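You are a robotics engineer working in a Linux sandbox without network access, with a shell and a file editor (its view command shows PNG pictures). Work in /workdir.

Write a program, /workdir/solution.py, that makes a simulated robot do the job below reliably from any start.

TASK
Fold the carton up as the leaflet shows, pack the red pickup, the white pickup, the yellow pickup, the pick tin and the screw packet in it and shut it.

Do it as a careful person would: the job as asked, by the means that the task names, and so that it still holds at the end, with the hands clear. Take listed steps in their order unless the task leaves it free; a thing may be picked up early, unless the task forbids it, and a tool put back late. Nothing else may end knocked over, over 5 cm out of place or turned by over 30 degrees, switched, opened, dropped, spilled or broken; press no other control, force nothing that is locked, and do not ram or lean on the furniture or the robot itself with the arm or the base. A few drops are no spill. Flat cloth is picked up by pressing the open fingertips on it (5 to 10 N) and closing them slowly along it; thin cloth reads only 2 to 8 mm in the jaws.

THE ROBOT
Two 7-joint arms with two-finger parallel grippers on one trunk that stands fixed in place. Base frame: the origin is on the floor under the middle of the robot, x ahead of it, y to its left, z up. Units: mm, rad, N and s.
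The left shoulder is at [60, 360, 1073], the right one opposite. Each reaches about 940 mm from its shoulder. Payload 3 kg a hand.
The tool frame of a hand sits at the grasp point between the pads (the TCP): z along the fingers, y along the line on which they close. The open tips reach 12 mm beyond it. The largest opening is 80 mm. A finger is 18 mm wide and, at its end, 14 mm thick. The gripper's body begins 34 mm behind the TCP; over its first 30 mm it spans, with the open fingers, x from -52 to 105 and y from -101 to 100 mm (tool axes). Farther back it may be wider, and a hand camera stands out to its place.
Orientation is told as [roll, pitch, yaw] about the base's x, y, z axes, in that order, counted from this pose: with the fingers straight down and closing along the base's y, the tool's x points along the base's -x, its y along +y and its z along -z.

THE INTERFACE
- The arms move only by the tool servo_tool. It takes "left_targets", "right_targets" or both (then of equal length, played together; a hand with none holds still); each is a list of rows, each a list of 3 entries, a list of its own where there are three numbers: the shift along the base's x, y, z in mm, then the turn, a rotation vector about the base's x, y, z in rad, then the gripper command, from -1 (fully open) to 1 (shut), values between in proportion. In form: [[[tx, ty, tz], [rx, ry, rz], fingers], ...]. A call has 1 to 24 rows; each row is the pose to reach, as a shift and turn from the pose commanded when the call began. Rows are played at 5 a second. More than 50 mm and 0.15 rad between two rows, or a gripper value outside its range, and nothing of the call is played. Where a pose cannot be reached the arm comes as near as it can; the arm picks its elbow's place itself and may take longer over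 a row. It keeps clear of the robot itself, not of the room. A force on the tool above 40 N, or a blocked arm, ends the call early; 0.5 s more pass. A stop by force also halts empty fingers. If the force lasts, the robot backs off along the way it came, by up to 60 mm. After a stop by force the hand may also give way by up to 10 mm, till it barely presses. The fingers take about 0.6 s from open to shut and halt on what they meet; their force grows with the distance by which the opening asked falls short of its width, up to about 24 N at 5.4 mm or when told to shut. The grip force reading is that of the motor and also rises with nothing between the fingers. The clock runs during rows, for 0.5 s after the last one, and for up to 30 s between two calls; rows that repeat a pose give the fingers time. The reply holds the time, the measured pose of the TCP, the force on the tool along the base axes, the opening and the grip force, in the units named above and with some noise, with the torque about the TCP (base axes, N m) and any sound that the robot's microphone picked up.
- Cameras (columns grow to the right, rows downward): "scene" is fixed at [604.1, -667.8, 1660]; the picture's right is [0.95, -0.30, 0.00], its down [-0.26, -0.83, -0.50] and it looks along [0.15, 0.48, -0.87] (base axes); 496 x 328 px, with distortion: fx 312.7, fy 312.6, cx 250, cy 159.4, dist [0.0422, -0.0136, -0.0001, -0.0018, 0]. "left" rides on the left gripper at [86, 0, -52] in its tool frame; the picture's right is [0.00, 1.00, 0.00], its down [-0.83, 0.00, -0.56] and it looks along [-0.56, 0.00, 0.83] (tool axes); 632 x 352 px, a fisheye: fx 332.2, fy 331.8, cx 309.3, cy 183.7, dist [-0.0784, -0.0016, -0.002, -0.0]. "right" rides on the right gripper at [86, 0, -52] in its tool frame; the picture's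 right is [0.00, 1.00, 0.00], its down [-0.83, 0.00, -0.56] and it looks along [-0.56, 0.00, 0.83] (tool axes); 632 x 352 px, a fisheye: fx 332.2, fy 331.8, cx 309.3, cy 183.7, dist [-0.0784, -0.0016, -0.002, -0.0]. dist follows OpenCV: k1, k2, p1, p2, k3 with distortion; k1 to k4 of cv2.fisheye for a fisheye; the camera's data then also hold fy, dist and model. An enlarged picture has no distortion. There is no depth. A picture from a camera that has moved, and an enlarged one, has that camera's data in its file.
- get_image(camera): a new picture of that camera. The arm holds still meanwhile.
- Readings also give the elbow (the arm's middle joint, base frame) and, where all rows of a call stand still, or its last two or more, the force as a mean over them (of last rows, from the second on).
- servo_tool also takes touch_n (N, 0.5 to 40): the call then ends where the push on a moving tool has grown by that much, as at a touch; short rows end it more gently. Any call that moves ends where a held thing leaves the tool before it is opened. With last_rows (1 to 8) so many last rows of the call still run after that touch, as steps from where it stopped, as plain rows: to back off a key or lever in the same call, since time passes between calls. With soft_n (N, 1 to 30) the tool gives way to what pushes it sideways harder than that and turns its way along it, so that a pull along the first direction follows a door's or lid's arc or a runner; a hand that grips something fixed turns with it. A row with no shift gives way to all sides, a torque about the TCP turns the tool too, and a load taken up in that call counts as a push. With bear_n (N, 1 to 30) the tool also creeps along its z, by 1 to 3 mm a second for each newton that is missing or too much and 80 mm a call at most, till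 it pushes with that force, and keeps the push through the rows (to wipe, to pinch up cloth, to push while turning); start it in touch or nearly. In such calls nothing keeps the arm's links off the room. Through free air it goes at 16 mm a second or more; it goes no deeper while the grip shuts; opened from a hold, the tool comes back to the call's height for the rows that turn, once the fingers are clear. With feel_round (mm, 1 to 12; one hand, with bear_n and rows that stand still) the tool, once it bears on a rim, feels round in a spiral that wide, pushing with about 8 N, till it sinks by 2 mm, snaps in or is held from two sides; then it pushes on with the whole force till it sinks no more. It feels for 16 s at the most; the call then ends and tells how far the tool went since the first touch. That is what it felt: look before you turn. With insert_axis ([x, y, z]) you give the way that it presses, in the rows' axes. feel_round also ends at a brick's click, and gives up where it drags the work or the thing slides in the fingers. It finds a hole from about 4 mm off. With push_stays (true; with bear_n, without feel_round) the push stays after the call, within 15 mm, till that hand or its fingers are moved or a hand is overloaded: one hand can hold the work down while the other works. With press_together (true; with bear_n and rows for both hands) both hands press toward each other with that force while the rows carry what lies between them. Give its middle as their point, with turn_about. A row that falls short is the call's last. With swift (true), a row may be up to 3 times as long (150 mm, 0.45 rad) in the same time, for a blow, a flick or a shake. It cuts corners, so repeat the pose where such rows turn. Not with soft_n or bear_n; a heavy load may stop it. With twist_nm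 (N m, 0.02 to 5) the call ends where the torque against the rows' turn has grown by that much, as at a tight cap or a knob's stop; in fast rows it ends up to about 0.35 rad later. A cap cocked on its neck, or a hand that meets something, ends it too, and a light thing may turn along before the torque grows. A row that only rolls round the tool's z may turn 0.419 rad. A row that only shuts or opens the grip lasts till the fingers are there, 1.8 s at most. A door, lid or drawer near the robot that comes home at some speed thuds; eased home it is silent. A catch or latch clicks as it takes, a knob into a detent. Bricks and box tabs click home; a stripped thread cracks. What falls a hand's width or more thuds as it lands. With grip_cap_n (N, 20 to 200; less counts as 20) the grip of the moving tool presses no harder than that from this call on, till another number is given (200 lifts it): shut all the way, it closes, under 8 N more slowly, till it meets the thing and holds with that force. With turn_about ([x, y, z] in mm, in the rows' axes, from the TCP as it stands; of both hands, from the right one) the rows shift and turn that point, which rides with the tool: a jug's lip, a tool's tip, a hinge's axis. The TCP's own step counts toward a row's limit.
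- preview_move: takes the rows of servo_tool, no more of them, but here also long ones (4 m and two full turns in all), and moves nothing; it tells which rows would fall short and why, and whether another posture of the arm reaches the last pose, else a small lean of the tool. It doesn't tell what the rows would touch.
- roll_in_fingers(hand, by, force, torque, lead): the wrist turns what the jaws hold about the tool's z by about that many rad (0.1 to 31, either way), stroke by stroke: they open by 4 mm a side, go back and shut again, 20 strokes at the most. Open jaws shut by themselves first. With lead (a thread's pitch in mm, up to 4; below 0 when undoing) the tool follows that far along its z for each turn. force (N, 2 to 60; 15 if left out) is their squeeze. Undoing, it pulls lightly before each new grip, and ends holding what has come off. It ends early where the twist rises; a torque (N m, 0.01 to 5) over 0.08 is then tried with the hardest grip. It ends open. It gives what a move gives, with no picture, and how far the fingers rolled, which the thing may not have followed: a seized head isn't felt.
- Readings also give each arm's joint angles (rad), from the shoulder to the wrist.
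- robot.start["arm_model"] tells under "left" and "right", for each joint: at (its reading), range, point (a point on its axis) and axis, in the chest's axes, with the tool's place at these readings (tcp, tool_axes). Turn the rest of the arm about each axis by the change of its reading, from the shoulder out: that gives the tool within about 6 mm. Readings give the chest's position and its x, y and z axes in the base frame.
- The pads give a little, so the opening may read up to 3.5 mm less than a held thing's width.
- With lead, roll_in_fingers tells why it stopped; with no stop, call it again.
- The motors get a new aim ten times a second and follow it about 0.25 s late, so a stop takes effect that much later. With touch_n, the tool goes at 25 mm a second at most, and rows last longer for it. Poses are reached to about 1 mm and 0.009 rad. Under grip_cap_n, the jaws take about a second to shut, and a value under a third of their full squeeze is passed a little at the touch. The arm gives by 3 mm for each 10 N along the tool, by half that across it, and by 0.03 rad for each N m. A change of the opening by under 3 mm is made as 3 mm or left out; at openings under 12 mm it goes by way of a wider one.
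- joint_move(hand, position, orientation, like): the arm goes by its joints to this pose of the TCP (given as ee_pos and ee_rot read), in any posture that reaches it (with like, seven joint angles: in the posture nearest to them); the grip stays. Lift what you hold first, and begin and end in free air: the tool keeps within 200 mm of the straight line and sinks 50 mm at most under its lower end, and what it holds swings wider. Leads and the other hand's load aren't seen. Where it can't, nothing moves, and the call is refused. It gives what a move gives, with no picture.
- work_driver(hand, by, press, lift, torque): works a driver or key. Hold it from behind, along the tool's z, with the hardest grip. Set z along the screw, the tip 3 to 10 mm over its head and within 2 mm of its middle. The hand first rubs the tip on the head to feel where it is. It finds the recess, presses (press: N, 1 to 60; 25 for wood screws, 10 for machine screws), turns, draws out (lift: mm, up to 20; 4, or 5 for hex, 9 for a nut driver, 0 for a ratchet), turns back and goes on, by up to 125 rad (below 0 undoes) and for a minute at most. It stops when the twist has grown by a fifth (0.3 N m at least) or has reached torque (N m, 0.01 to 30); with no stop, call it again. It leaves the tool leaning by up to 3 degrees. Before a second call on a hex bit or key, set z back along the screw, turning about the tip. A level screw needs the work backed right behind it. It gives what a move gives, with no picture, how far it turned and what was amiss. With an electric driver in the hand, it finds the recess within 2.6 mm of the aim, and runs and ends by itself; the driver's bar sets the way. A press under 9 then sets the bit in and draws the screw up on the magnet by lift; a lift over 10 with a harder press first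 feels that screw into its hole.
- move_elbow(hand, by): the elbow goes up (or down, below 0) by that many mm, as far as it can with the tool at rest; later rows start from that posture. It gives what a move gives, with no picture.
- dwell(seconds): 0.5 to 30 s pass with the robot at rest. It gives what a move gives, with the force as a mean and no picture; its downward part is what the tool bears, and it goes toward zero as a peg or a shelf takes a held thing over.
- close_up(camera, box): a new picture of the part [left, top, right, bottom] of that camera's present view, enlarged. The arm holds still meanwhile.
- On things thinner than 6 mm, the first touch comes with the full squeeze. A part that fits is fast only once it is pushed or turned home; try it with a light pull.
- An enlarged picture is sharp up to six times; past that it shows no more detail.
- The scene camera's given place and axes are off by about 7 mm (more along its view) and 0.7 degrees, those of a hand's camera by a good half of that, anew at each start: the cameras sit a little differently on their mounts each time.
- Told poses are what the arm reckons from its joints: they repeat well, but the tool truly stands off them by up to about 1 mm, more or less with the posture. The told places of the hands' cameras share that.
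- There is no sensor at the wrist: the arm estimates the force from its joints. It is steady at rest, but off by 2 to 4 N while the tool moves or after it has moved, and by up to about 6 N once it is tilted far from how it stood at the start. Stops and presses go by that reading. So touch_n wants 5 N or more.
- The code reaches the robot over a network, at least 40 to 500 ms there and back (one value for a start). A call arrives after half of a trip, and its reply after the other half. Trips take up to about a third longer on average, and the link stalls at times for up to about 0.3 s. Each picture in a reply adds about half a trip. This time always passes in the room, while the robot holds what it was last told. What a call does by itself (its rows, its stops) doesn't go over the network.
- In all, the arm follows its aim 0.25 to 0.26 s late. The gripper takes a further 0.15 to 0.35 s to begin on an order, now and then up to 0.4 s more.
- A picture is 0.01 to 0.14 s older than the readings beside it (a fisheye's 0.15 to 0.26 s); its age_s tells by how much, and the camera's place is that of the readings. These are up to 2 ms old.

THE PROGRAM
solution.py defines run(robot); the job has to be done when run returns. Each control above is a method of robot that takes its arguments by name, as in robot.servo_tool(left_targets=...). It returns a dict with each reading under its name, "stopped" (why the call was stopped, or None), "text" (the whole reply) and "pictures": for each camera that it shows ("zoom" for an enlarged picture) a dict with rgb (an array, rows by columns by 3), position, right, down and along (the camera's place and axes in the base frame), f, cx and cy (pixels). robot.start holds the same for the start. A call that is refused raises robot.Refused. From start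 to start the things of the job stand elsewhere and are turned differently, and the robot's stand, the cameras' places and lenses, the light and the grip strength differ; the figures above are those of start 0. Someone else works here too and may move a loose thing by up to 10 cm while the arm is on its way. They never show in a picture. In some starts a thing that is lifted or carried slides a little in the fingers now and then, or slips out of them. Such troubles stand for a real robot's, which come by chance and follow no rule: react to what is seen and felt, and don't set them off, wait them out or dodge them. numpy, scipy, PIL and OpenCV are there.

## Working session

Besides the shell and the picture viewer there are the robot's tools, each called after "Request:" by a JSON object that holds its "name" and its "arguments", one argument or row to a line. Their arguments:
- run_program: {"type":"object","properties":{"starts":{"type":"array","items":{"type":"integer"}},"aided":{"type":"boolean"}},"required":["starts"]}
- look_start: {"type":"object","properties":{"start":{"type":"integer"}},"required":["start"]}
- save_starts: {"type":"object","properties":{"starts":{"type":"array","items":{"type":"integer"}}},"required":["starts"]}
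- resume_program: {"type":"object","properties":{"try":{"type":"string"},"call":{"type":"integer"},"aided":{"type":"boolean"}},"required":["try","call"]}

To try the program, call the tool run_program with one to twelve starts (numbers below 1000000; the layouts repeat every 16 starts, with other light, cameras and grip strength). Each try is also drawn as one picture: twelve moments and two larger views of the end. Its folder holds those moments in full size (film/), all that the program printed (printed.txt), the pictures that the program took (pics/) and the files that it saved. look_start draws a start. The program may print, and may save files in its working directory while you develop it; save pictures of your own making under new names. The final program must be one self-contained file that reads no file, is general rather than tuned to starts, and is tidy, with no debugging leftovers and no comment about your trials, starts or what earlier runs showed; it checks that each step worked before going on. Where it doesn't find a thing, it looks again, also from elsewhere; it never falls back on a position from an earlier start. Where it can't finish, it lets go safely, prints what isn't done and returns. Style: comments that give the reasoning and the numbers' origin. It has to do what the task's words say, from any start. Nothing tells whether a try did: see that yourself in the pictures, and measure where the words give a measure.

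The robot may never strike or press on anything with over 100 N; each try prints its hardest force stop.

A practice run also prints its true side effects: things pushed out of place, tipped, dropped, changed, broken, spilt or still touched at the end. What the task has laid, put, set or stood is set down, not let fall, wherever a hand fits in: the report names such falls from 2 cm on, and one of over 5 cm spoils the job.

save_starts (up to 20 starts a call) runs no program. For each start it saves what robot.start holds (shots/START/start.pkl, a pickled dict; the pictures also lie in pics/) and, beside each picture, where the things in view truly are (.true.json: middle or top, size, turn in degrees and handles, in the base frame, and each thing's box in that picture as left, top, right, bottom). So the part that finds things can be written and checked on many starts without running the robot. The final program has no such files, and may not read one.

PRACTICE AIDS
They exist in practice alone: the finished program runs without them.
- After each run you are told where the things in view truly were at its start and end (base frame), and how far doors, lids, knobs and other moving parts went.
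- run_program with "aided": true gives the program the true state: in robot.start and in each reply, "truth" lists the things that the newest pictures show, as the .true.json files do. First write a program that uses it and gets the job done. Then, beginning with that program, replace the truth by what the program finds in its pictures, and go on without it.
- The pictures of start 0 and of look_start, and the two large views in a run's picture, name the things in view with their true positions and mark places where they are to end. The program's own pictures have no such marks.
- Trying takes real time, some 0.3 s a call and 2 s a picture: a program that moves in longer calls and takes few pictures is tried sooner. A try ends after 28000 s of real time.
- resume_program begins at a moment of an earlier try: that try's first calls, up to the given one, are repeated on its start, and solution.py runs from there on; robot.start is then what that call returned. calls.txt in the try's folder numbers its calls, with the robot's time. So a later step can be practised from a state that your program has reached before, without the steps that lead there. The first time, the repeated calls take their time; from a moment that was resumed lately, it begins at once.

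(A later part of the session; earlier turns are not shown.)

```bash
cd /workdir; ls; wc -l src/*.py; cat mk; cat pr.sh
```

```text
__pycache__
coll.py
dev.py
dr
dry.py
dry2.py
dry_hooks.py
dv.py
it.py
itt.py
kin.py
lib0.py
m.py
m2.py
m3.py
m4.py
m5.py
m6.py
m7.py
mk
mk.sh
model.py
mont.py
ob.py
p1.py
p2.py
p3.py
p4.py
p5.py
pics
pr.sh
runs
shots
solution.py
src
src_081
src_084
start0
t1.py
t2.py
t3.py
t4.py
t5.py
tip.py
v
vis.py
    57 src/a_base.py
   123 src/b_model.py
   246 src/c_vision.py
   175 src/d_hands.py
   260 src/e_setup.py
   294 src/f_tray.py
   201 src/g_lid.py
   296 src/h_pack.py
   110 src/i_shut.py
    10 src/j_job.py
    32 src/x_try.py
   101 src/z_dev.py
  1905 total
#!/bin/bash
# mk Class "stages"
cd /workdir; cat src/[a-x]_*.py src/z_dev.py > solution.py
cat >> solution.py <<F
def run(robot):
    ${3:-pass}
    j=dev($1)(robot); j.stages("$2")
    pickle.dump(0,open('done.pkl','wb')); print('-'*2400)
F
#!/bin/bash
# pr.sh [from-pattern] [width] : logs of the newest run(s)
n=$(ls -d /workdir/runs/* | tail -1 | xargs basename | cut -c1-3); n=${R:-$n}
for d in /workdir/runs/${n}_start${S:-*}; do echo "## $(basename $d)"; grep -v '^[.-]*$' $d/printed.txt | sed -n "/${1:-.}/,\$p" | cut -c1-${2:-150}; done
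```

```bash
cd /workdir; cat src/a_base.py src/b_model.py
```

```text
"""Folds the roll-end mailer as the leaflet shows, packs five things in it and shuts it.

Units are mm, degrees and N. The carton frame has its origin under the middle of the base, +y toward
the front wall (the one that rolls over), -y toward the lid and z up. The carton is worked with its
front toward the left arm, so "near" is its side at -x and "far" its side at +x.
"""
import math
import re

import cv2
import numpy as np
from scipy.spatial.transform import Rotation

LEFT, RIGHT = 'left', 'right'
EX, EY, UP = np.eye(3)


class Trouble(Exception):
    """A step did not work out; the message says how."""


# ---------------------------------------------------------------- geometry

def vec(*parts):
    return np.array(parts, float)


def unit(v):
    return v / np.linalg.norm(v, axis=-1, keepdims=True)


def sin(angle):
    return math.sin(math.radians(angle))


def cos(angle):
    return math.cos(math.radians(angle))


def turn(rotation_vector):
    """The rotation matrix of a rotation vector whose length is in degrees."""
    return cv2.Rodrigues(np.radians(rotation_vector))[0]


def between(a, b):
    """The rotation vector (rad, base axes) that takes the axes a to the axes b."""
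    return Rotation.from_matrix(b @ a.T).as_rotvec()


def swing(start, toward, angle):
    """The direction `start`, turned by `angle` toward the direction at right angles to it."""
    return start * cos(angle) + toward * sin(angle)


def wrap(angle, period=360):
    return (angle + period / 2) % period - period / 2


# ---------------------------------------------------------------- the carton

CARD = 3.0          # thickness; this and the outlines were measured on enlarged pictures of the blank
HALF = 86.5         # middle of the base to each of its creases
WALL = 49.5         # a wall, crease to crease
LID = 161.5
WING = 41.0
FLAP = 41.5
FRONT_EAR, BACK_EAR = 84.0, -82.0       # y of the ears' creases
NEAR, FAR = -1, 1


def blank_panels():
    """name -> (parent, a point of its crease, the way out from the crease, outline), as the blank lies flat."""
    def mirrored(*points):
        return list(points) + [(-x, y) for x, y in points[::-1]]

    panels = {
        'base': (None, None, None, mirrored((86.5, -86.5), (86.5, 86.5))),
        'front': ('base', (0, 86.5), (0, 1), mirrored((86.5, 86.5), (86.5, 136))),
        'top': ('front', (0, 136), (0, 1), mirrored((83, 136), (83, 142))),
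        'inner': ('top', (0, 142), (0, 1),
                  mirrored((83.5, 142), (81, 189.7), (66, 189.7), (66, 192.8), (30, 192.8), (30, 189.7))),
        'back': ('base', (0, -86.5), (0, -1), mirrored((86.5, -136), (86.5, -86.5))),
        'lid': ('back', (0, -136), (0, -1), mirrored((82, -297.5), (82, -136))),
        'flap': ('lid', (0, -297.5), (0, -1), mirrored((66.2, -339), (76.2, -297.5)))}
    for s in (NEAR, FAR):
        def sided(*points):
            return [(s * x, y) for x, y in points][::s]

        panels['side', s] = ('base', (s * 86.5, 0), (s, 0),
                             sided((86.5, -82), (135.5, -82), (135.5, 84), (86.5, 84)))
        panels['front ear', s] = (('side', s), (0, 84), (0, 1),
                                  sided((89, 84), (133.5, 84), (133.5, 123), (123.5, 143.3), (89, 143.3)))
        panels['back ear', s] = (('side', s), (0, -82), (0, -1),
                                 sided((89, -139.8), (123.5, -139.8), (133.5, -119.5), (133.5, -82), (89, -82)))
        panels['wing', s] = ('lid', (s * 82, 0), (s, 0),
                             sided((82, -291.5), (122.8, -276), (122.8, -183.5), (103, -152.3), (93, -143), (82, -140.5)))
    return panels


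PANELS = blank_panels()
CREASES = [name for name in PANELS if name != 'base']


def panels_beyond(creases):
    """The numbers of the panels that move with these creases."""
    moved = set(creases)
    for name, (parent, *_) in PANELS.items():
        if parent in moved:
            moved.add(name)
    return [i for i, name in enumerate(PANELS) if name in moved]


def panel_map():
    """Which panel each half millimetre of the flat blank belongs to (-1: none), from (-150, -350) on."""
    labels = np.full((1120, 600), -1, np.int32)
    for i, (*_, outline) in enumerate(PANELS.values()):
        cv2.fillPoly(labels, [np.int32((vec(*outline) + (150, 350)) * 2)], i)
    return labels


def outline_samples(step=6):
    """Points along all panels' edges: the panel's number, the point, the way out, and what is joined on there."""
    rows = []
    for i, (*_, outline) in enumerate(PANELS.values()):
        for a, b in zip(vec(*outline), np.roll(outline, -1, 0)):
            length = np.linalg.norm(b - a)
            count = int((length - 2) / step)
            dx, dy = (b - a) / length
            rows += [(i, *(a + (b - a) * (k + 1) / (count + 1)), CARD / 2, dy, -dx, 0) for k in range(count)]
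    rows = np.array(rows)
    beyond = np.int32((rows[:, 1:3] + 1.2 * rows[:, 4:6] + (150, 350)) * 2)
    return rows[:, 0].astype(int), rows[:, 1:4], rows[:, 4:], PANEL_MAP[beyond[:, 1], beyond[:, 0]]


PANEL_MAP = panel_map()
EDGE_PANEL, EDGE_POINT, EDGE_OUT, EDGE_NEIGHBOUR = outline_samples()


class Carton(dict):
    """Where the carton is ('x', 'y', 'z', 'yaw') and how far each crease is folded."""

    @classmethod
    def flat(cls, x, y, z, yaw):
        return cls(dict.fromkeys(CREASES, 0.0), x=x, y=y, z=z, yaw=yaw)

    def changed(self, changes):
        return Carton({**self, **changes})

    @property
    def axes(self):
        return turn(UP * self['yaw'])

    def place(self, x, y, z):
        """A point of the carton frame, in the base frame."""
        return vec(self['x'], self['y'], self['z']) + self.axes @ vec(x, y, z)

    def frames(self):
        """For each panel, the rotation and the shift that take its flat points to the base frame."""
        done = {}
        for name, (parent, crease, out, _) in PANELS.items():
            if parent is None:
                done[name] = self.axes, self.place(0, 0, 0)
            else:
                axes, shift = done[parent]
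                pivot = vec(*crease, CARD / 2)
                fold = turn(vec(out[1], -out[0], 0) * self[name])
                done[name] = axes @ fold, shift + axes @ (pivot - fold @ pivot)
        return np.array([f[0] for f in done.values()]), np.array([f[1] for f in done.values()])

    def first_hit(self, eye, targets):
        """Which share of the way from the eye to each target is free of card (inf: all of it and beyond)."""
        nearest = np.full(len(targets), np.inf)
        for i, (axes, shift) in enumerate(zip(*self.frames())):
            start, way = (eye - shift) @ axes, (targets - eye) @ axes
            share = (CARD / 2 - start[2]) / np.where(way[:, 2] == 0, 1e-9, way[:, 2])
            cell = np.clip((start[:2] + share[:, None] * way[:, :2] + (150, 350)) * 2, 0, (599, 1119)).astype(int)
            hit = (PANEL_MAP[cell[:, 1], cell[:, 0]] == i) & (share > 0)
            nearest[hit] = np.minimum(nearest, share)[hit]
        return nearest
```

```bash
cd /workdir; cat src/h_pack.py
```

```text
# ---------------------------------------------------------------- the things to pack

THING_HEIGHT = 16.5
BOARD = 9.0                     # the board that they lie on is this thick
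MAT_TINT = (-0.05, -0.035)      # as it reads when white things read white


class Outline:
    """A thing as seen from above: a rectangle, or a disc if it is as long as it is wide."""

    def __init__(self, length, width):
        self.length, self.width, self.round = length, width, length == width

    def outside(self, offsets, yaw):
        """How far these offsets from its middle lie outside it when it is turned by yaw, and whether past an end."""
        x, y, _ = np.moveaxis(abs(offsets @ turn(UP * yaw)), -1, 0)
        past_end, past_side = x - self.length / 2, y - self.width / 2
        return np.hypot(x, y) - self.width / 2 if self.round else np.maximum(past_end, past_side), past_end > past_side

    def patterns(self, patch, yaw):
        """Weights that average a top view over its top, and over a rim round that."""
        beyond, at_end = self.outside(patch, yaw)
        rim = (beyond > 3) & (beyond < 12)
        # The ends weigh as much as the sides, so that a long strip such as the table's border doesn't match.
        top, ends, sides = (np.float32(part / part.sum()) for part in (beyond < 0, rim & at_end, rim & ~at_end))
        return top, (ends + sides) / 2


class Thing(Outline):
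    """Its hues (None: white), the size of its top, and where and at which yaw of the hand it is set in the tray."""

    def __init__(self, name, hues, length, width, slot, yaw=-90):
        super().__init__(length, width)
        self.name, self.hues, self.slot, self.yaw = name, hues, slot, yaw
        self.on_its_side = Outline(length + 4, THING_HEIGHT + 5)       # some of its other faces show as well


# The slots leave a finger's room beside each thing, and keep clear of the back ears, the wings and the flap.
# The tin's is the farthest from the left shoulder, so there the hand is turned to be able to lean toward that.
THINGS = [Thing('red pickup', (-14, 17), 70, 17.5, (-45, 28)),
          Thing('white pickup', None, 70, 17.5, (-5, 28)),
          Thing('yellow pickup', (32, 72), 70, 17.5, (35, 28)),
          Thing('pick tin', (162, 198), 47, 47, (25, -46), yaw=-50),
          Thing('screw packet', (244, 295), 52, 36, (-40, -42))]


def find_thing(view, thing, outlines, middle, reach):
    """Look for a thing up to `reach` round this point, at its height. Returns its place and turn, or None."""
    step, half = 1.5, 51
    patch = table_grid((-half, half + 1), (-half, half + 1), 0, step)
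    grid = table_grid((-reach - half, reach + half), (-reach - half, reach + half), 0, step) + middle
    pixels = view.project(grid)
    seen = sample(view.valid, pixels) > 0.99
    if not seen.any():
        return None
    tint = np.clip(sample(view.tint, pixels) + MAT_TINT, -0.9, 0.9)
    balanced = np.insert((1 + tint) / (1 - tint), 1, 1, -1) * (sample(view.rgb[..., 1], pixels) * seen)[..., None]
    hue, saturation, _ = cv2.split(cv2.cvtColor(np.float32(balanced), cv2.COLOR_RGB2HSV))
    pale = (saturation < 0.22) & (balanced.min(2) > 1.3 * np.median(balanced.min(2)[seen]))     # print, poles, glare
    if thing.hues is None:
        colours = [pale]
    else:       # yellow differs from card only in being stronger, so it is also looked for at a higher saturation
        fits = (hue - thing.hues[0]) % 360 < thing.hues[1] - thing.hues[0]
        colours = [fits & (saturation > least) for least in (0.17, 0.45)]
    best, found = 0.6, None
    for outline, yaw in [(o, yaw) for o in outlines for yaw in ([-90] if o.round else range(-180, 0, 3))]:
        top, rim = outline.patterns(patch, yaw)
        for colour in colours:
            scores = (cv2.matchTemplate(np.float32(colour | pale), top - 1.5 * rim, cv2.TM_CCORR)
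                      * np.minimum(cv2.matchTemplate(np.float32(colour), top, cv2.TM_CCORR) / 0.3, 1))
            _, score, _, (column, row) = cv2.minMaxLoc(cv2.GaussianBlur(scores, (0, 0), 1))
            if score > best:
                best, found = score, (grid[row + len(patch) // 2, column + len(patch) // 2], yaw)
    global LAST; LAST = best
    return found


class Packer(LidFolder):
    """Step 9 of the leaflet. The left hand packs, and the right one keeps its camera on the tray."""

    GRIP_AT = 4.5           # the fingertips stay this far over a thing's foot, so that the palm clears the walls

    def __init__(self, robot):
        super().__init__(robot)
        self.seen_at = {}       # thing -> its place and turn
        self.slipped = set()
        self.let_in = set()     # the things that left the fingers over the tray

    def find(self, view, thing, middle, reach):
        return find_thing(view, thing, [thing] + [thing.on_its_side] * (thing in self.slipped), middle, reach)

    def look_for(self, things):
        """Look over the table from above, part by part, till these things are found."""
        for thing in things:
            self.seen_at.pop(thing, None)
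        for x, y in ((190, 170), (190, 20), (130, -130), (190, 320), (300, 170), (80, 120)):
            view = self.view_from(LEFT, self.front.place(x, y, 230), self.front.axes @ pointing(-90, 0, -15))
            for thing in things:
                found = thing not in self.seen_at and self.find(view, thing, self.front.place(x, y - 40, 20), 230)
                if found:
                    self.seen_at[thing] = found
            if all(thing in self.seen_at for thing in things):
                return

    def sight(self, thing):
        """Look at a thing from right above. It may have been moved since it was last seen, or have slipped."""
        for _ in range(4):
            if thing not in self.seen_at:
                self.look_for([thing])
            if thing not in self.seen_at:
                break
            place, yaw = self.seen_at.pop(thing)
            beyond = max(reach_of(place) - UPRIGHT_REACH, 0)
            over = place - unit((place - SHOULDER[LEFT]) * (1, 1, 0)) * beyond + UP * 80
            found = self.find(self.view_from(LEFT, over, pointing(yaw), over=90), thing, place, 90)
            if found:
                self.seen_at[thing] = found
                if np.linalg.norm(found[0] - place) < 25 and abs(wrap(found[1] - yaw, 180)) < 30:
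                    return True
        return False

    def in_tray(self, place):
        return (place - self.carton.place(0, 0, 0)) @ self.carton.axes

    def off_limits(self, thing, margin=0):
        """How far a thing lies outside the room that the wings (|x| over 76) and the flap (y over 73) leave free."""
        place, yaw = self.seen_at[thing]
        extent = abs(turn(UP * (yaw - self.carton['yaw']) * (not thing.round))) @ vec(thing.length, thing.width, 0) / 2
        middle = self.in_tray(place) * (1, 1, 0)
        self.note(thing, middle, margin)
        return middle - np.clip(middle, vec(-76, -88, -99) + extent + margin, vec(76, 73, 99) - extent - margin)

    # -- where the tray stands

    def packing_place(self):
        """If the table stands far off, the tray is left to overhang it a little, so that the slots are in reach."""
        return self.tray_place(inset=np.clip(630 - self.front['x'], 72, 98))

    def tray_stands_at(self, goal):
        """The right camera sees the tray only to about 8 mm from here, so it just checks what the left hand knows."""
        def is_near(other):
            return (np.linalg.norm(self.in_tray(other.place(0, 0, 0))) < 13
                    and abs(wrap(self.carton['yaw'] - other['yaw'])) < 4)

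        known = self.carton
        self.observe(RIGHT, (0, -260, 250), (90, 0, 0), {'back': (10, 60)}, over=250)
        if not is_near(known):
            return False
        self.carton = known
        return is_near(goal)

    def stand_tray_at(self, goal):
        self.achieve('standing the tray in its place', lambda: self.tray_stands_at(goal),
                     lambda _: self.leave_tray_at(goal))

    # -- moving the things

    def feel_down(self, slow_from):
        """Lower the left hand till it touches, gently from that height of its tips on. Returns their height."""
        (x, y, _), tips = self.hands.tcp[LEFT], leading(self.hands.axes[LEFT], -UP)[2]
        legs = [to(vec(x, y, self.height(z) - tips), mm=mm) for z, mm in ((slow_from, 5), (-6, 2))
                if self.height(z) - tips < self.hands.tcp[LEFT][2]]
        self.hands.go(LEFT, *legs, touch_n=7)
        return self.hands.tcp[LEFT][2] + tips - self.height(0)

    def drag(self, thing, shift, aside=0):
        """Slide a thing with the shut fingertips on its top; they have more friction on it than it has below."""
        place, yaw = self.seen_at[thing]
        x, y, _ = place - SHOULDER[LEFT]
        axes = pointing(math.degrees(math.atan2(y, x)) - 180, *lean_to_reach(place + aside))
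        above = vec(*(place + aside)[:2], self.height(WALL + 8)) - leading(axes, -UP)
        self.hands.travel(LEFT, above, axes, 0, self.height(90))
        top = self.feel_down(BOARD + THING_HEIGHT + 6)
        tcp, shift = self.hands.tcp[LEFT] - UP * 5 * GIVE, shift * (1, 1, 0)
        self.hands.go(LEFT, to(tcp, mm=2), to(tcp + shift, mm=5))
        self.report(f'dragged {top:.1f} {shift.round()}', LEFT, ())
        self.lift_off(LEFT, 70)
        self.seen_at[thing] = place + shift, yaw

    def way_clear(self, thing):
        """The shortest shift that gives both fingers room beside a thing, which may have landed close to another."""
        place, yaw = self.seen_at[thing]
        view = self.view(LEFT)
        others = {other: self.find(view, other, place, 110) for other in THINGS if other is not thing}
        across = swing(EY, -EX, yaw) * (thing.width / 2 + 10 + FINGER / 2)

        def room(shift):        # 13 mm round a finger's middle are enough
            points = place + shift + np.outer((-1, 0, 1), across)
            gaps = [other.outside(points - found[0], found[1])[0] for other, found in others.items() if found]
            return min(13, np.min(gaps + [abs(self.in_tray(points)[:, :2]).max(1) - HALF - CARD]))

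        shifts = [swing(EX, EY, angle) * length for length in (20, 40, 60) for angle in range(0, 360, 30)]
        return max([np.zeros(3)] + [shift for shift in shifts if reach_of(place + shift) < UPRIGHT_REACH], key=room)

    def holds(self, thing):
        return THING_HEIGHT - 5 < self.hands.width(LEFT) < thing.width + 5

    def release(self):
        self.loaded.clear()
        self.hands.go(LEFT, to(opening=self.hands.width(LEFT) + 9, wait=0.8),
                      to(self.hands.tcp[LEFT] + UP * 20, mm=8), to(self.hands.tcp[LEFT] + UP * 70, mm=25))

    def lower_into_tray(self, thing, axes):
        """Carry what the hand holds to its slot and down, till it rests on the base or on another thing."""
        # It stays just clear of the other things as long as it can, so that it wouldn't fall far.
        # Over the wall it has 24 mm to spare, in case it has slid or tilted in the fingers.
        lifted, high = self.hands.tcp[LEFT] + UP * 26, WALL + CARD + 24 + self.GRIP_AT + TIP
        before_wall = to(self.carton.place(0, 150, lifted[2] - self.height(0)), axes, mm=25)
        self.hands.go(LEFT, to(lifted, mm=8), *([before_wall] if self.in_tray(lifted)[1] > 150 else []))
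        for share in (1, 0.8, 0.6):     # if it lands on an ear or a wall, try nearer to the middle
            if not self.holds(thing):
                break
            slot = self.carton.place(*vec(*thing.slot) * share, high)
            self.hands.go(LEFT, to(vec(*self.hands.tcp[LEFT][:2], slot[2]), mm=25), to(slot, axes, mm=25))
            tips = self.feel_down(CARD + self.GRIP_AT + 12) if self.holds(thing) else np.inf
            self.report(f'down {tips:.1f}', LEFT, ())
            if tips < CARD + THING_HEIGHT + self.GRIP_AT + 6:
                self.seen_at[thing] = vec(*slot[:2], self.height(20)), wrap(self.carton['yaw'], 180) - 90
                return
        raise Trouble('it found no room in the tray' if self.holds(thing) else 'it slipped out of the fingers')

    def carry_in(self, thing):
        # It is taken with the lean that its slot needs, so that it stays level all the way.
        place, yaw = self.seen_at[thing]
        upright = pointing(0, *lean_to_reach(self.carton.place(*thing.slot, 0)) @ turn(UP * thing.yaw)[:2, :2])
        axes = turn(UP * yaw) @ upright
        self.hands.travel(LEFT, vec(*place[:2], self.height(WALL + 8 + TIP)), axes, thing.width + 20, self.height(90))
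        foot = self.feel_down(BOARD + 8)
        self.report(f'foot {foot:.1f}', LEFT, ())
        taken = self.hands.tcp[LEFT] + UP * self.GRIP_AT
        self.hands.go(LEFT, to(taken, mm=3), to(opening=0, wait=1))
        if not self.holds(thing):
            raise Trouble('it is not in the fingers')
        self.loaded.add(LEFT)
        self.hands.lost_at = None
        try:
            if not self.tray_stands_at(self.packing_place()):
                raise Trouble('the tray has been moved')
            self.lower_into_tray(thing, self.carton.axes @ turn(UP * thing.yaw) @ upright)
        except Trouble:
            if self.holds(thing):       # it goes back to where it was taken
                self.hands.travel(LEFT, taken + UP * 8, axes, 0, self.height(WALL + 45))
                self.feel_down(BOARD + 8)
            else:
                self.slipped.add(thing)
                del self.seen_at[thing]
            raise
        finally:
            left_at = self.hands.tcp[LEFT] if self.hands.lost_at is None else self.hands.lost_at
            if abs(self.in_tray(left_at)[:2]).max() < HALF:
                self.let_in.add(thing)
            self.release()

    def fetch(self, thing, attempt):
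        place, _ = self.seen_at[thing]
        inside, beyond = self.in_tray(place) * (1, 1, 0), reach_of(place) - UPRIGHT_REACH
        if abs(inside).max() < HALF:        # it has slipped in, or been knocked; the fingers keep off the walls
            return self.drag(thing, self.carton.axes @ -self.off_limits(thing, margin=8),
                             self.carton.axes @ (np.clip(inside, -62, 62) - inside))
        if beyond > 5:
            nearer = unit((SHOULDER[LEFT] - place) * (1, 1, 0))     # pressed within 12 mm of its near edge it might tip
            return self.drag(thing, nearer * (beyond + 12), nearer * (thing.width / 2 - 12))
        shift = self.way_clear(thing) if attempt else np.zeros(3)
        if shift.any():
            self.drag(thing, shift)
        else:
            self.carry_in(thing)

    def note(self, thing, middle, margin):
        pass

    def pack(self):
        def is_packed(thing):
            self.stand_tray_at(self.packing_place())
            if self.sight(thing):
                return not self.off_limits(thing).any()
            if thing not in self.let_in:
                raise Trouble('it was not found')
            print(f'The {thing.name} went into the tray and is nowhere else, but cannot be made out in there.')
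            return True

        def turn_of(thing):
            """Those nearest to the tray go first, and what has to be drawn nearer waits till its way is clear."""
            if thing not in self.seen_at:
                return np.inf, 0
            place, _ = self.seen_at[thing]
            return max(reach_of(place), UPRIGHT_REACH - 7), np.linalg.norm(self.in_tray(place))

        self.leave_tray_at(self.packing_place())
        self.stand_tray_at(self.packing_place())
        self.look_for(THINGS)
        for thing in sorted(THINGS, key=turn_of) * 2:       # the second round finds what a later one has knocked aside
            self.achieve(f'packing the {thing.name}', lambda: is_packed(thing), lambda n: self.fetch(thing, n), tries=7)
        self.stand_tray_at(self.tray_place())
```

```bash
cd /workdir; cat src/d_hands.py src/e_setup.py
```

```text
# ---------------------------------------------------------------- the hands

TIP = 12.6              # the fingers end this far beyond the TCP
FINGER = 13.6           # a finger's end is this thick ...
HALF_FINGER = 9.0       # ... and twice this wide
OPEN = 80.0
GIVE = 0.6              # mm that the aim has to lie under a surface for each newton of push
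SHOULDER = {LEFT: vec(60, 360, 0), RIGHT: vec(60, -360, 0)}
UPRIGHT_REACH = 792     # at table height with the fingers straight down, by the arm's model, with 8 mm to spare
DOWN_AXES = np.diag([-1.0, 1.0, -1.0])
MID_YAW = {LEFT: -85, RIGHT: 50}        # the middle of what each wrist can turn through over the table


class Blocked(Trouble):
    """A move was ended by too much force, or could not be reached."""


def pointing(yaw, lean_x=0, lean_y=0):
    """Tool axes: fingers down, turned by yaw, with the wrist leaning toward +x and +y.

    At yaw 0 the jaws close along y and the camera is on the -x side; at 90 they close along x, camera at -y.
    """
    return turn(vec(-lean_y, lean_x, 0)) @ turn(UP * yaw) @ DOWN_AXES


def yaw_and_lean(hand, axes):
    """The inverse of pointing(), with the yaw counted within this wrist's range."""
    wrist = -axes[:, 2]
    lean = unit(wrist * (1, 1, 0) + 1e-12) * math.degrees(math.acos(min(wrist[2], 1)))
    upright = turn(vec(lean[1], -lean[0], 0)) @ axes @ DOWN_AXES
    yaw = math.degrees(math.atan2(upright[1, 0], upright[0, 0]))
    return vec(MID_YAW[hand] + wrap(yaw - MID_YAW[hand]), lean[0], lean[1])


def leading(axes, direction, opening=0):
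    """The fingertips' corner (or the middle of their edge) that leads in this direction, from the TCP."""
    corners = np.array([axes @ vec(x, y * (opening / 2 + FINGER), TIP)
                        for x in (-HALF_FINGER, HALF_FINGER) for y in (-1, 1)])
    ahead = corners @ direction
    return corners[ahead > ahead.max() - 0.3].mean(0)


def reach_of(place):
    """How far a place is from the left shoulder, as seen from above."""
    return np.linalg.norm((place - SHOULDER[LEFT])[:2])


def lean_to_reach(place, least=0):
    """The lean toward the left shoulder that gets the fingers down to this place, by the arm's model."""
    lean = np.interp(reach_of(place), (UPRIGHT_REACH, 836, 869, 884), (0, 15, 30, 42))
    return unit((SHOULDER[LEFT] - place)[:2]) * max(lean, least)


def to(tcp=None, axes=None, opening=None, mm=45, deg=8, wait=0):
    """One leg of a move: its end (None: as before), how far a row may go (5 rows a second), a pause after it."""
    return tcp, axes, opening, mm, deg, wait


class Hands:
    """Moves the hands to absolute poses, and keeps the poses last commanded, from which rows are counted."""

    def __init__(self, robot):
        self.robot = robot
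        self.reading = robot.start
        self.clicks = 0
        self.lost_at = None     # where a held thing last left the fingers
        self.tcp, self.axes, self.opening = {}, {}, {}
        for hand in (LEFT, RIGHT):
            self.tcp[hand], self.axes[hand] = self.measured(hand)
            self.opening[hand] = self.width(hand)

    def measured(self, hand):
        return (vec(*self.reading[hand + '_ee_pos']),
                Rotation.from_euler('xyz', self.reading[hand + '_ee_rot']).as_matrix() @ DOWN_AXES)

    def width(self, hand):
        return self.reading[hand + '_grip_width']

    def force(self, hand):
        return vec(*self.reading[hand + '_contact_force'])

    def lag(self, hand):
        """How far the hand is held off its aim; a finer sign of contact than the force estimate."""
        return self.measured(hand)[0] - self.tcp[hand]

    def go(self, hand, *legs, **options):
        return self.together({hand: legs}, **options)

    def rows(self, paths):
        """Cut the legs of the hands' paths, which run side by side, into rows."""
        rows = [{hand: (self.tcp[hand], self.axes[hand], self.opening[hand]) for hand in paths}]
        for legs in zip(*paths.values()):
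            count, pause, spans = 1, 0, {}
            for hand, (tcp, axes, opening, mm, deg, wait) in zip(paths, legs):
                tcp0, axes0, opening0 = rows[-1][hand]
                shift = np.zeros(3) if tcp is None else tcp - tcp0
                twist = np.zeros(3) if axes is None else np.degrees(between(axes0, axes))
                spans[hand] = tcp0, shift, axes0, twist, opening0 if opening is None else opening
                count = max(count, math.ceil(max(np.linalg.norm(shift) / mm, np.linalg.norm(twist) / deg) - 1e-6))
                pause = max(pause, round(wait * 5))
            rows += [{hand: (tcp + shift * share, turn(twist * share) @ axes, opening)
                      for hand, (tcp, shift, axes, twist, opening) in spans.items()}
                     for share in [(k + 1) / count for k in range(count)] + [1] * pause]
        return rows[1:]

    def together(self, paths, **options):
        """Play the paths. Returns True if they were ended by a touch that was asked for."""
        rows = self.rows(paths)
        while rows:
            # A row's turn is a rotation vector from the call's start, so a call must stay well under half a turn.
            part = [row for row in rows[:24]
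                    if all(np.linalg.norm(between(self.axes[h], row[h][1])) < 2.6 for h in paths)]
            targets = {h + '_targets': [[list(row[h][0] - self.tcp[h]), list(between(self.axes[h], row[h][1])),
                                         float(np.clip(1 - row[h][2] / 40, -1, 1))] for row in part] for h in paths}
            try:
                self.reading = self.robot.servo_tool(**targets, **options)
            except self.robot.Refused as refusal:
                raise Blocked(f'a move was refused: {refusal}')
            self.clicks += str(self.reading.get('heard', '')).count('click')
            stop = self.reading['stopped'] or ''
            at = re.search(r'in row (\d+)', stop)
            done = min(int(at.group(1)), len(part)) if at else len(part)
            for hand in paths:
                self.tcp[hand], self.axes[hand], self.opening[hand] = part[done - 1][hand]
            rows = rows[done:]
            if 'as was asked' in stop:      # touches are made straight down, and the aim stays on that line
                for hand in paths:
                    self.tcp[hand] = vec(*self.tcp[hand][:2], self.measured(hand)[0][2])
                return True
            if stop or 'out of reach' in self.reading['text']:
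                for hand in paths:
                    self.tcp[hand], self.axes[hand] = self.measured(hand)
                if 'left the tool' not in stop:
                    raise Blocked(stop or 'a pose was out of reach')
                self.lost_at = self.tcp[LEFT]
                # Card that springs away under a finger is told in the same words as a slip, so go on from here;
                # whoever holds something checks the opening afterward.
                rows = self.rows({h: [to(*(rows or part[-1:])[0][h], mm=3, deg=3)] for h in paths}) + rows[1:]
        return False

    def travel(self, hand, tcp, axes, opening, over):
        """Go to a pose through free air: up to the height `over`, across, and down."""
        start, end = yaw_and_lean(hand, self.axes[hand]), yaw_and_lean(hand, axes)
        first, last = (vec(p[0], p[1], max(p[2], over)) for p in (self.tcp[hand], tcp))
        parts = 1 + int(abs(end[0] - start[0]) // 90)       # so that the wrist turns the way that it can
        across = [to(first + (last - first) * k / parts, pointing(*(start + (end - start) * k / parts)), opening)
                  for k in range(1, parts + 1)]
        self.go(hand, to(first, mm=25), *across, to(tcp, axes, mm=25))

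    def set_elbow(self, hand, swivel):
        """Swing the elbow till the third joint reads about this (rad), with the tool at rest in free air.

        Left to itself the elbow drifts over many moves, till a joint is at its stop or the arm is in the way.
        """
        if abs(self.reading[hand + '_joint angles'][2] - swivel) < 0.15:
            return
        side, (x, y, _) = 1 if hand == RIGHT else -1, self.tcp[hand] - SHOULDER[hand]
        heading, yaw = math.atan2(y, x), math.radians(yaw_and_lean(hand, self.axes[hand])[0])
        # A posture with the elbow straight up, and how the arm's model has the joints change as it swings.
        like = (vec(side * heading, 0.7, 0, 1.8, 0, 0.7, side * (heading - yaw))
                + swivel * vec(-1.1, 0.3, 1, 0.2, -1.3, 0.2, 0.8))
        try:
            self.reading = self.robot.joint_move(
                hand=hand, position=list(self.tcp[hand]), like=list(like),
                orientation=list(Rotation.from_matrix(self.axes[hand] @ DOWN_AXES).as_euler('xyz')))
        except self.robot.Refused:
            return      # the posture that it has will have to do
        self.tcp[hand], self.axes[hand] = self.measured(hand)

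    def relieve(self, hand):
        """The legs that take the push out of a hand gently, so that nothing springs when it leaves."""
        tcp = self.measured(hand)[0]
        return to(tcp, mm=5), to(tcp + UP * 4, mm=5)


# ---------------------------------------------------------------- the job

POSE_SPREAD = {'x': 15, 'y': 15, 'yaw': 4}
OVERHANG_AT = 60        # the blank is folded with its middle this far in from the table's front edge


class Bench:
    """What is known of the table and the carton, and the looks and small moves that all steps share."""

    def __init__(self, robot):
        self.robot = robot
        self.hands = Hands(robot)
        self.mount = {hand: dict.fromkeys(MOUNT, 0.0) for hand in (LEFT, RIGHT)}
        self.mat = {}
        self.pressing = {}          # the hands that hold card down, and at which point
        self.loaded = set()         # the hands that carry a thing
        self.carton = None
        self.front = None           # the table's front edge, as a frame with +x across the table
        self.room = None            # in that frame, the y up to which the table is clear beyond the carton

    # -- small moves, given in the carton frame

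    def axes(self, yaw, lean_x=0, lean_y=0):
        return self.carton.axes @ pointing(yaw, lean_x, lean_y)

    def height(self, above):
        return self.carton['z'] + above

    def park(self, hand):
        """Out of the other hand's way, and of its camera's."""
        side = 1 if hand == LEFT else -1
        place = vec(520, 200 if hand == LEFT else -560, 1020)
        self.hands.travel(hand, place, pointing(-90 * side), OPEN, over=self.hands.tcp[hand][2] + 60)

    def press(self, hand, point, axes, opening, force, over=110):
        """Hold the card down with the fingertips."""
        if hand in self.pressing:
            return
        tcp = self.carton.place(*point) - leading(axes, -UP, opening)
        self.hands.travel(hand, tcp + UP * 20, axes, opening, self.height(over))
        # A pressing arm creeps away from its shoulder by a quarter of its give, so aim that much nearer.
        inward = unit((SHOULDER[hand] - tcp) * (1, 1, 0))
        self.hands.go(hand, to(tcp + UP * 5, mm=15), to(tcp + (inward / 4 - UP) * force * GIVE, mm=2))
        if self.hands.lag(hand)[2] < force * GIVE / 3:
            raise Trouble('the holding hand found nothing to press on')
        self.pressing[hand] = point

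    def lift_off(self, hand, by=80):
        self.pressing.pop(hand, None)
        self.hands.go(hand, *self.hands.relieve(hand), to(self.hands.measured(hand)[0] + UP * by, mm=30))

    def let_go(self):
        """After trouble: take the pushes out, open what is pinched and draw both hands back along their fingers."""
        for hand in (RIGHT, LEFT):
            try:
                if hand in self.pressing:
                    self.lift_off(hand)
                    continue
                tcp, axes = self.hands.measured(hand)
                if self.carton and tcp[2] < self.height(200):
                    pinches = self.hands.opening[hand] < self.hands.width(hand) - 1.5
                    self.hands.go(hand, to(tcp, opening=self.hands.width(hand) + 14 * pinches, mm=5, wait=0.6),
                                  to(tcp - axes[:, 2] * 60, mm=12), to(tcp - axes[:, 2] * 60 + UP * 30))
            except Blocked:
                continue

    def achieve(self, what, is_done, act, tries=3):
        """Act till the check passes. After a blocked move the hands are taken off and the step starts afresh."""
        reason = 'it did not stay'
        for attempt in range(tries + 1):
            try:
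                if is_done():
                    return
                if attempt < tries:
                    act(attempt)
            except Trouble as trouble:
                reason = trouble
                self.let_go()
        raise Trouble(f'{what} ({reason})')

    # -- looks

    def view(self, hand):
        # A picture is up to 0.26 s older than the readings, so the arm has to have stood still before.
        self.hands.go(hand, to(wait=0.2))
        picture = self.robot.get_image(camera=hand)['pictures'][hand]
        if hand not in self.mat:
            self.mat[hand] = mat_tint(picture['rgb'])
        return View(picture, self.mount[hand], self.mat[hand])

    def view_from(self, hand, tcp, axes, over=110):
        self.hands.travel(hand, tcp, axes, 0 if hand in self.loaded else OPEN, self.height(over))
        return self.view(hand)

    def observe(self, hand, point, angles, scans=(), loose=(), over=110):
        """Look at the carton from a pose in its own frame, and bring its place and creases up to date.

        `scans` maps the creases whose angle is in doubt to their possible range; those in `loose` are only refined.
        """
        views = []
        for shift in (vec(0, 0, 0), vec(-30, 0, 60), vec(30, 0, 110)):      # from elsewhere, if it isn't found
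            views.append(self.view_from(hand, self.carton.place(*(shift + point)), self.axes(*angles), over))
            carton, share = self.interpret(views, self.carton, dict(scans), loose)
            if share < 0.6:     # someone may have moved it
                moved, _ = search_carton(views[-1], self.carton, np.arange(-45, 46, 3), 140)
                carton, share = max((carton, share), self.interpret(views, moved, dict(scans), loose),
                                    key=lambda result: result[1])
            if share >= 0.4:
                self.carton = carton
                return views[-1]
        raise Trouble('the carton is not where it was, nor near there')

    @staticmethod
    def interpret(views, expected, scans, loose):
        """The carton's place and the creases' angles mislead each other, so each is tried first in turn."""
        results = []
        for carton in (fit_carton(views, expected, POSE_SPREAD, reaches=(16, 8, 4), ignore=scans)[0], Carton(expected)):
            for crease, (low, high) in scans.items():
                carton[crease] = scan_crease(views, carton, crease, np.arange(low, high + 1, 2.0))
            spreads = {**POSE_SPREAD, **dict.fromkeys([*scans, *loose], 5)}
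            results.append(fit_carton(views, carton, spreads, reaches=(8, 4, 3)))
        return max(results, key=lambda result: result[1])

    # -- finding the blank

    def find_blank(self):
        """Look over the table ahead for the flat blank, at any turn and on any usual table height."""
        for x, y in ((720, -240), (700, 0), (680, -460)):
            self.hands.travel(RIGHT, vec(x, y, 1030), pointing(0, 20), OPEN, over=1030)
            view = self.view(RIGHT)
            found = [search_carton(view, Carton.flat(x, y, z, 0), np.arange(-180, 180, 4), 260)
                     for z in (700, 740, 780)]
            blank, share = fit_carton([view], max(found, key=lambda result: result[1])[0],
                                      {'x': 50, 'y': 50, 'z': 30, 'yaw': 10}, reaches=(20, 14, 8, 4, 3))
            if share > 0.55:
                self.carton = blank
                return view
        raise Trouble('the blank was not found')

    def survey(self):
        """Find the blank, and use its known outline to learn how the right camera really sits."""
        self.park(LEFT)
        views = [self.find_blank()]
        middle = self.carton.place(0, -75, 0)
        for shift, angles in (((-30, -30, 160), (90, -10, -15)), ((-90, 0, 220), (180, -10, 0)),
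                              ((-40, 60, 200), (90, 0, 0))):
            views.append(self.view_from(RIGHT, middle + shift, pointing(*angles)))
        spreads = {'x': 50, 'y': 50, 'yaw': 10}
        self.carton, _ = fit_carton(views, self.carton, {**spreads, 'z': 30}, [self.mount[RIGHT]], (20, 12, 6, 3))
        # Pictures can't tell a lower table from a camera set further back; a touch does.
        tcp = self.carton.place(0, 0, CARD + TIP)
        self.hands.travel(RIGHT, tcp + UP * 25, pointing(90), 0, self.height(110))
        if not self.hands.go(RIGHT, to(tcp + UP * 12, mm=5), to(tcp - UP * 20, mm=1.2), touch_n=6):
            raise Trouble('the table was not felt')
        self.hands.go(RIGHT, to(self.hands.tcp[RIGHT] - UP * 3, mm=1.5, wait=0.4))
        self.carton['z'] = self.hands.measured(RIGHT)[0][2] - TIP - CARD + 0.3 * self.hands.lag(RIGHT)[2]
        self.report('touch', RIGHT, ())
        self.lift_off(RIGHT)
        self.carton, _ = fit_carton(views, self.carton, spreads, [self.mount[RIGHT]], (12, 6, 3, 3))
        if min(fit_carton([view], self.carton, POSE_SPREAD, reaches=(3,))[1] for view in views) < 0.45:
            raise Trouble('the pictures of the blank do not agree')
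        x, yaw = table_front(views, self.carton['z'])
        self.front = Carton.flat(x, 0, self.carton['z'], yaw)
        self.room = self.clear_up_to(views)

    def on_table(self):
        """The carton's distance in from the table's front edge, its place along it and its turn against it."""
        x, y, _ = self.front.axes.T @ (self.carton.place(0, 0, 0) - self.front.place(0, 0, 0))
        return x, y, wrap(self.carton['yaw'] - self.front['yaw'])

    def laid_at(self, x, y, yaw=0):
        """The carton as it would lie at such a place on the table."""
        x, y, _ = self.front.place(x, y, 0)
        return self.carton.changed({'x': x, 'y': y, 'yaw': self.front['yaw'] + yaw})

    def clear_up_to(self, views):
        """How far toward the left the strip of table that the carton needs shows bare mat (or the carton)."""
        step, start = 3.0, self.on_table()[1]
        grid = table_grid((32, 200), (start, start + 420), 0, step) @ self.front.axes.T + self.front.place(0, 0, 0)
        clear = np.zeros(grid.shape[:2], bool)
        for view in views:
            clear |= np.logical_and(*view.shows_mat(grid))
        covered = np.isfinite(self.carton.first_hit(views[-1].camera()[0], grid.reshape(-1, 3))).reshape(clear.shape)
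        clear |= cv2.dilate(covered.astype(np.uint8), np.ones((5, 5))) > 0
        taken = cv2.morphologyEx((~clear).astype(np.uint8), cv2.MORPH_OPEN, np.ones((4, 4))).any(1)
        return start + step * (taken.argmax() if taken.any() else len(taken))

    # -- bringing the blank to the table's edge

    def shove(self, contacts, goal):
        """Push the blank to the goal with the two open fingers on these two points of its edge."""
        a, b = vec(*contacts[0], 0), vec(*contacts[1], 0)
        way = np.cross(UP, unit(b - a))
        opening = np.linalg.norm(b - a) - FINGER
        yaw = wrap(math.degrees(math.atan2(way[1], way[0])) - 45, 180) + 45
        # Leaning the way of the push makes the fingertips' lowest edge lead, which the 3 mm card needs.
        axes = pointing(yaw, *(way[:2] * (18 if way[0] < -0.5 else 6)))

        def pose(carton, back=0):
            turned = carton.axes @ axes
            tip = turned @ vec(HALF_FINGER * np.sign(axes[:, 0] @ way), 0, TIP)
            return carton.place(*((a + b) / 2 - way * back)) - tip, turned

        tcp, turned = pose(self.carton, back=9)
        self.hands.travel(RIGHT, tcp + UP * 25, turned, opening, self.height(90))
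        self.hands.go(RIGHT, to(tcp + UP * 5, mm=15), to(tcp, mm=2), to(pose(self.carton)[0], mm=4),
                      to(*pose(goal), mm=8, deg=1.7), to(pose(goal, back=6)[0] + UP * 3, mm=6),
                      to(pose(goal, back=6)[0] + UP * 60))
        self.carton = goal

    def folding_range(self):
        """Where along the table the blank may lie to be folded."""
        # Its front end must clear what lies beyond it, and the far front ear (128, 130) be in the left hand's reach.
        y_most = min(self.room - 205, -160)
        ahead = self.front['x'] + OVERHANG_AT + 128 - SHOULDER[LEFT][0]
        return min(SHOULDER[LEFT][1] - 130 - math.sqrt(max(835 ** 2 - ahead ** 2, 0)), y_most - 16), y_most

    def next_shove(self):
        """Which edge to push and where to, or None if the blank lies right."""
        x, y, yaw = self.on_table()
        far_side = (135.5, -22), (133.5, -112)
        y_least, y_most = self.folding_range()
        if abs(yaw) > 7 and x > OVERHANG_AT + 15:
            # Pushed about 150 mm off its middle, the blank turns about a point as far off on the other side.
            contacts, pivot = (((122.8, -190), (122.8, -268)), 70) if yaw > 0 else (((135.5, 30), (133.5, 116)), -225)
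            if np.linalg.norm((self.carton.place(*contacts[0], 0) - SHOULDER[RIGHT])[:2]) > 800:
                return far_side[::-1], self.laid_at(x - 45 * cos(yaw), y - 45 * sin(yaw), yaw * 0.85)
            left = yaw - np.clip(yaw, -22, 22)
            return (sorted(contacts, key=lambda p: p[1]),
                    self.laid_at(x - pivot * (sin(yaw) - sin(left)), y + pivot * (cos(yaw) - cos(left)), left))
        if y > y_most:
            return ((45, 192.8), (-45, 192.8)), self.laid_at(x, max(y_most - 12, (y_most + y_least) / 2))
        if y < y_least:
            return ((-45, -339), (45, -339)), self.laid_at(x, min(y_least + 25, (y_most + y_least) / 2))
        if x < OVERHANG_AT - 5 or (abs(yaw) > 2.5 and x < OVERHANG_AT + 3):
            return ((-135.5, -22), (-133.5, -112)), self.laid_at(OVERHANG_AT + 8 + 3 * abs(yaw), y)
        if x > OVERHANG_AT + 3:
            return far_side[::-1], self.laid_at(OVERHANG_AT, y)
        return None

    def lay_blank(self):
        """Lay the blank square to the table, its near edges over the front edge, where a finger gets under them."""
        def lies_right():
            self.observe(RIGHT, (10, -50, 230), (0, 15, 0))
            return self.next_shove() is None

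        self.achieve('laying the blank at the edge', lies_right, lambda _: self.shove(*self.next_shove()), tries=10)

    def calibrate_left(self):
        """The blank's place is known by now, so its outline tells how the left camera sits."""
        self.park(RIGHT)
        views = [self.view_from(LEFT, self.carton.place(*point), self.axes(*angles))
                 for point, angles in (((20, 90, 210), (0, 10, 10)), ((10, 110, 190), (-90, 0, 0)),
                                       ((-20, 110, 210), (-170, -10, 10)))]
        self.carton, share = fit_carton(views, self.carton, {'x': 0.2, 'y': 0.2, 'yaw': 0.05}, [self.mount[LEFT]],
                                        (24, 20, 12, 6, 3, 3))
        if share < 0.5:
            raise Trouble("the left camera's pictures of the blank do not agree")
```

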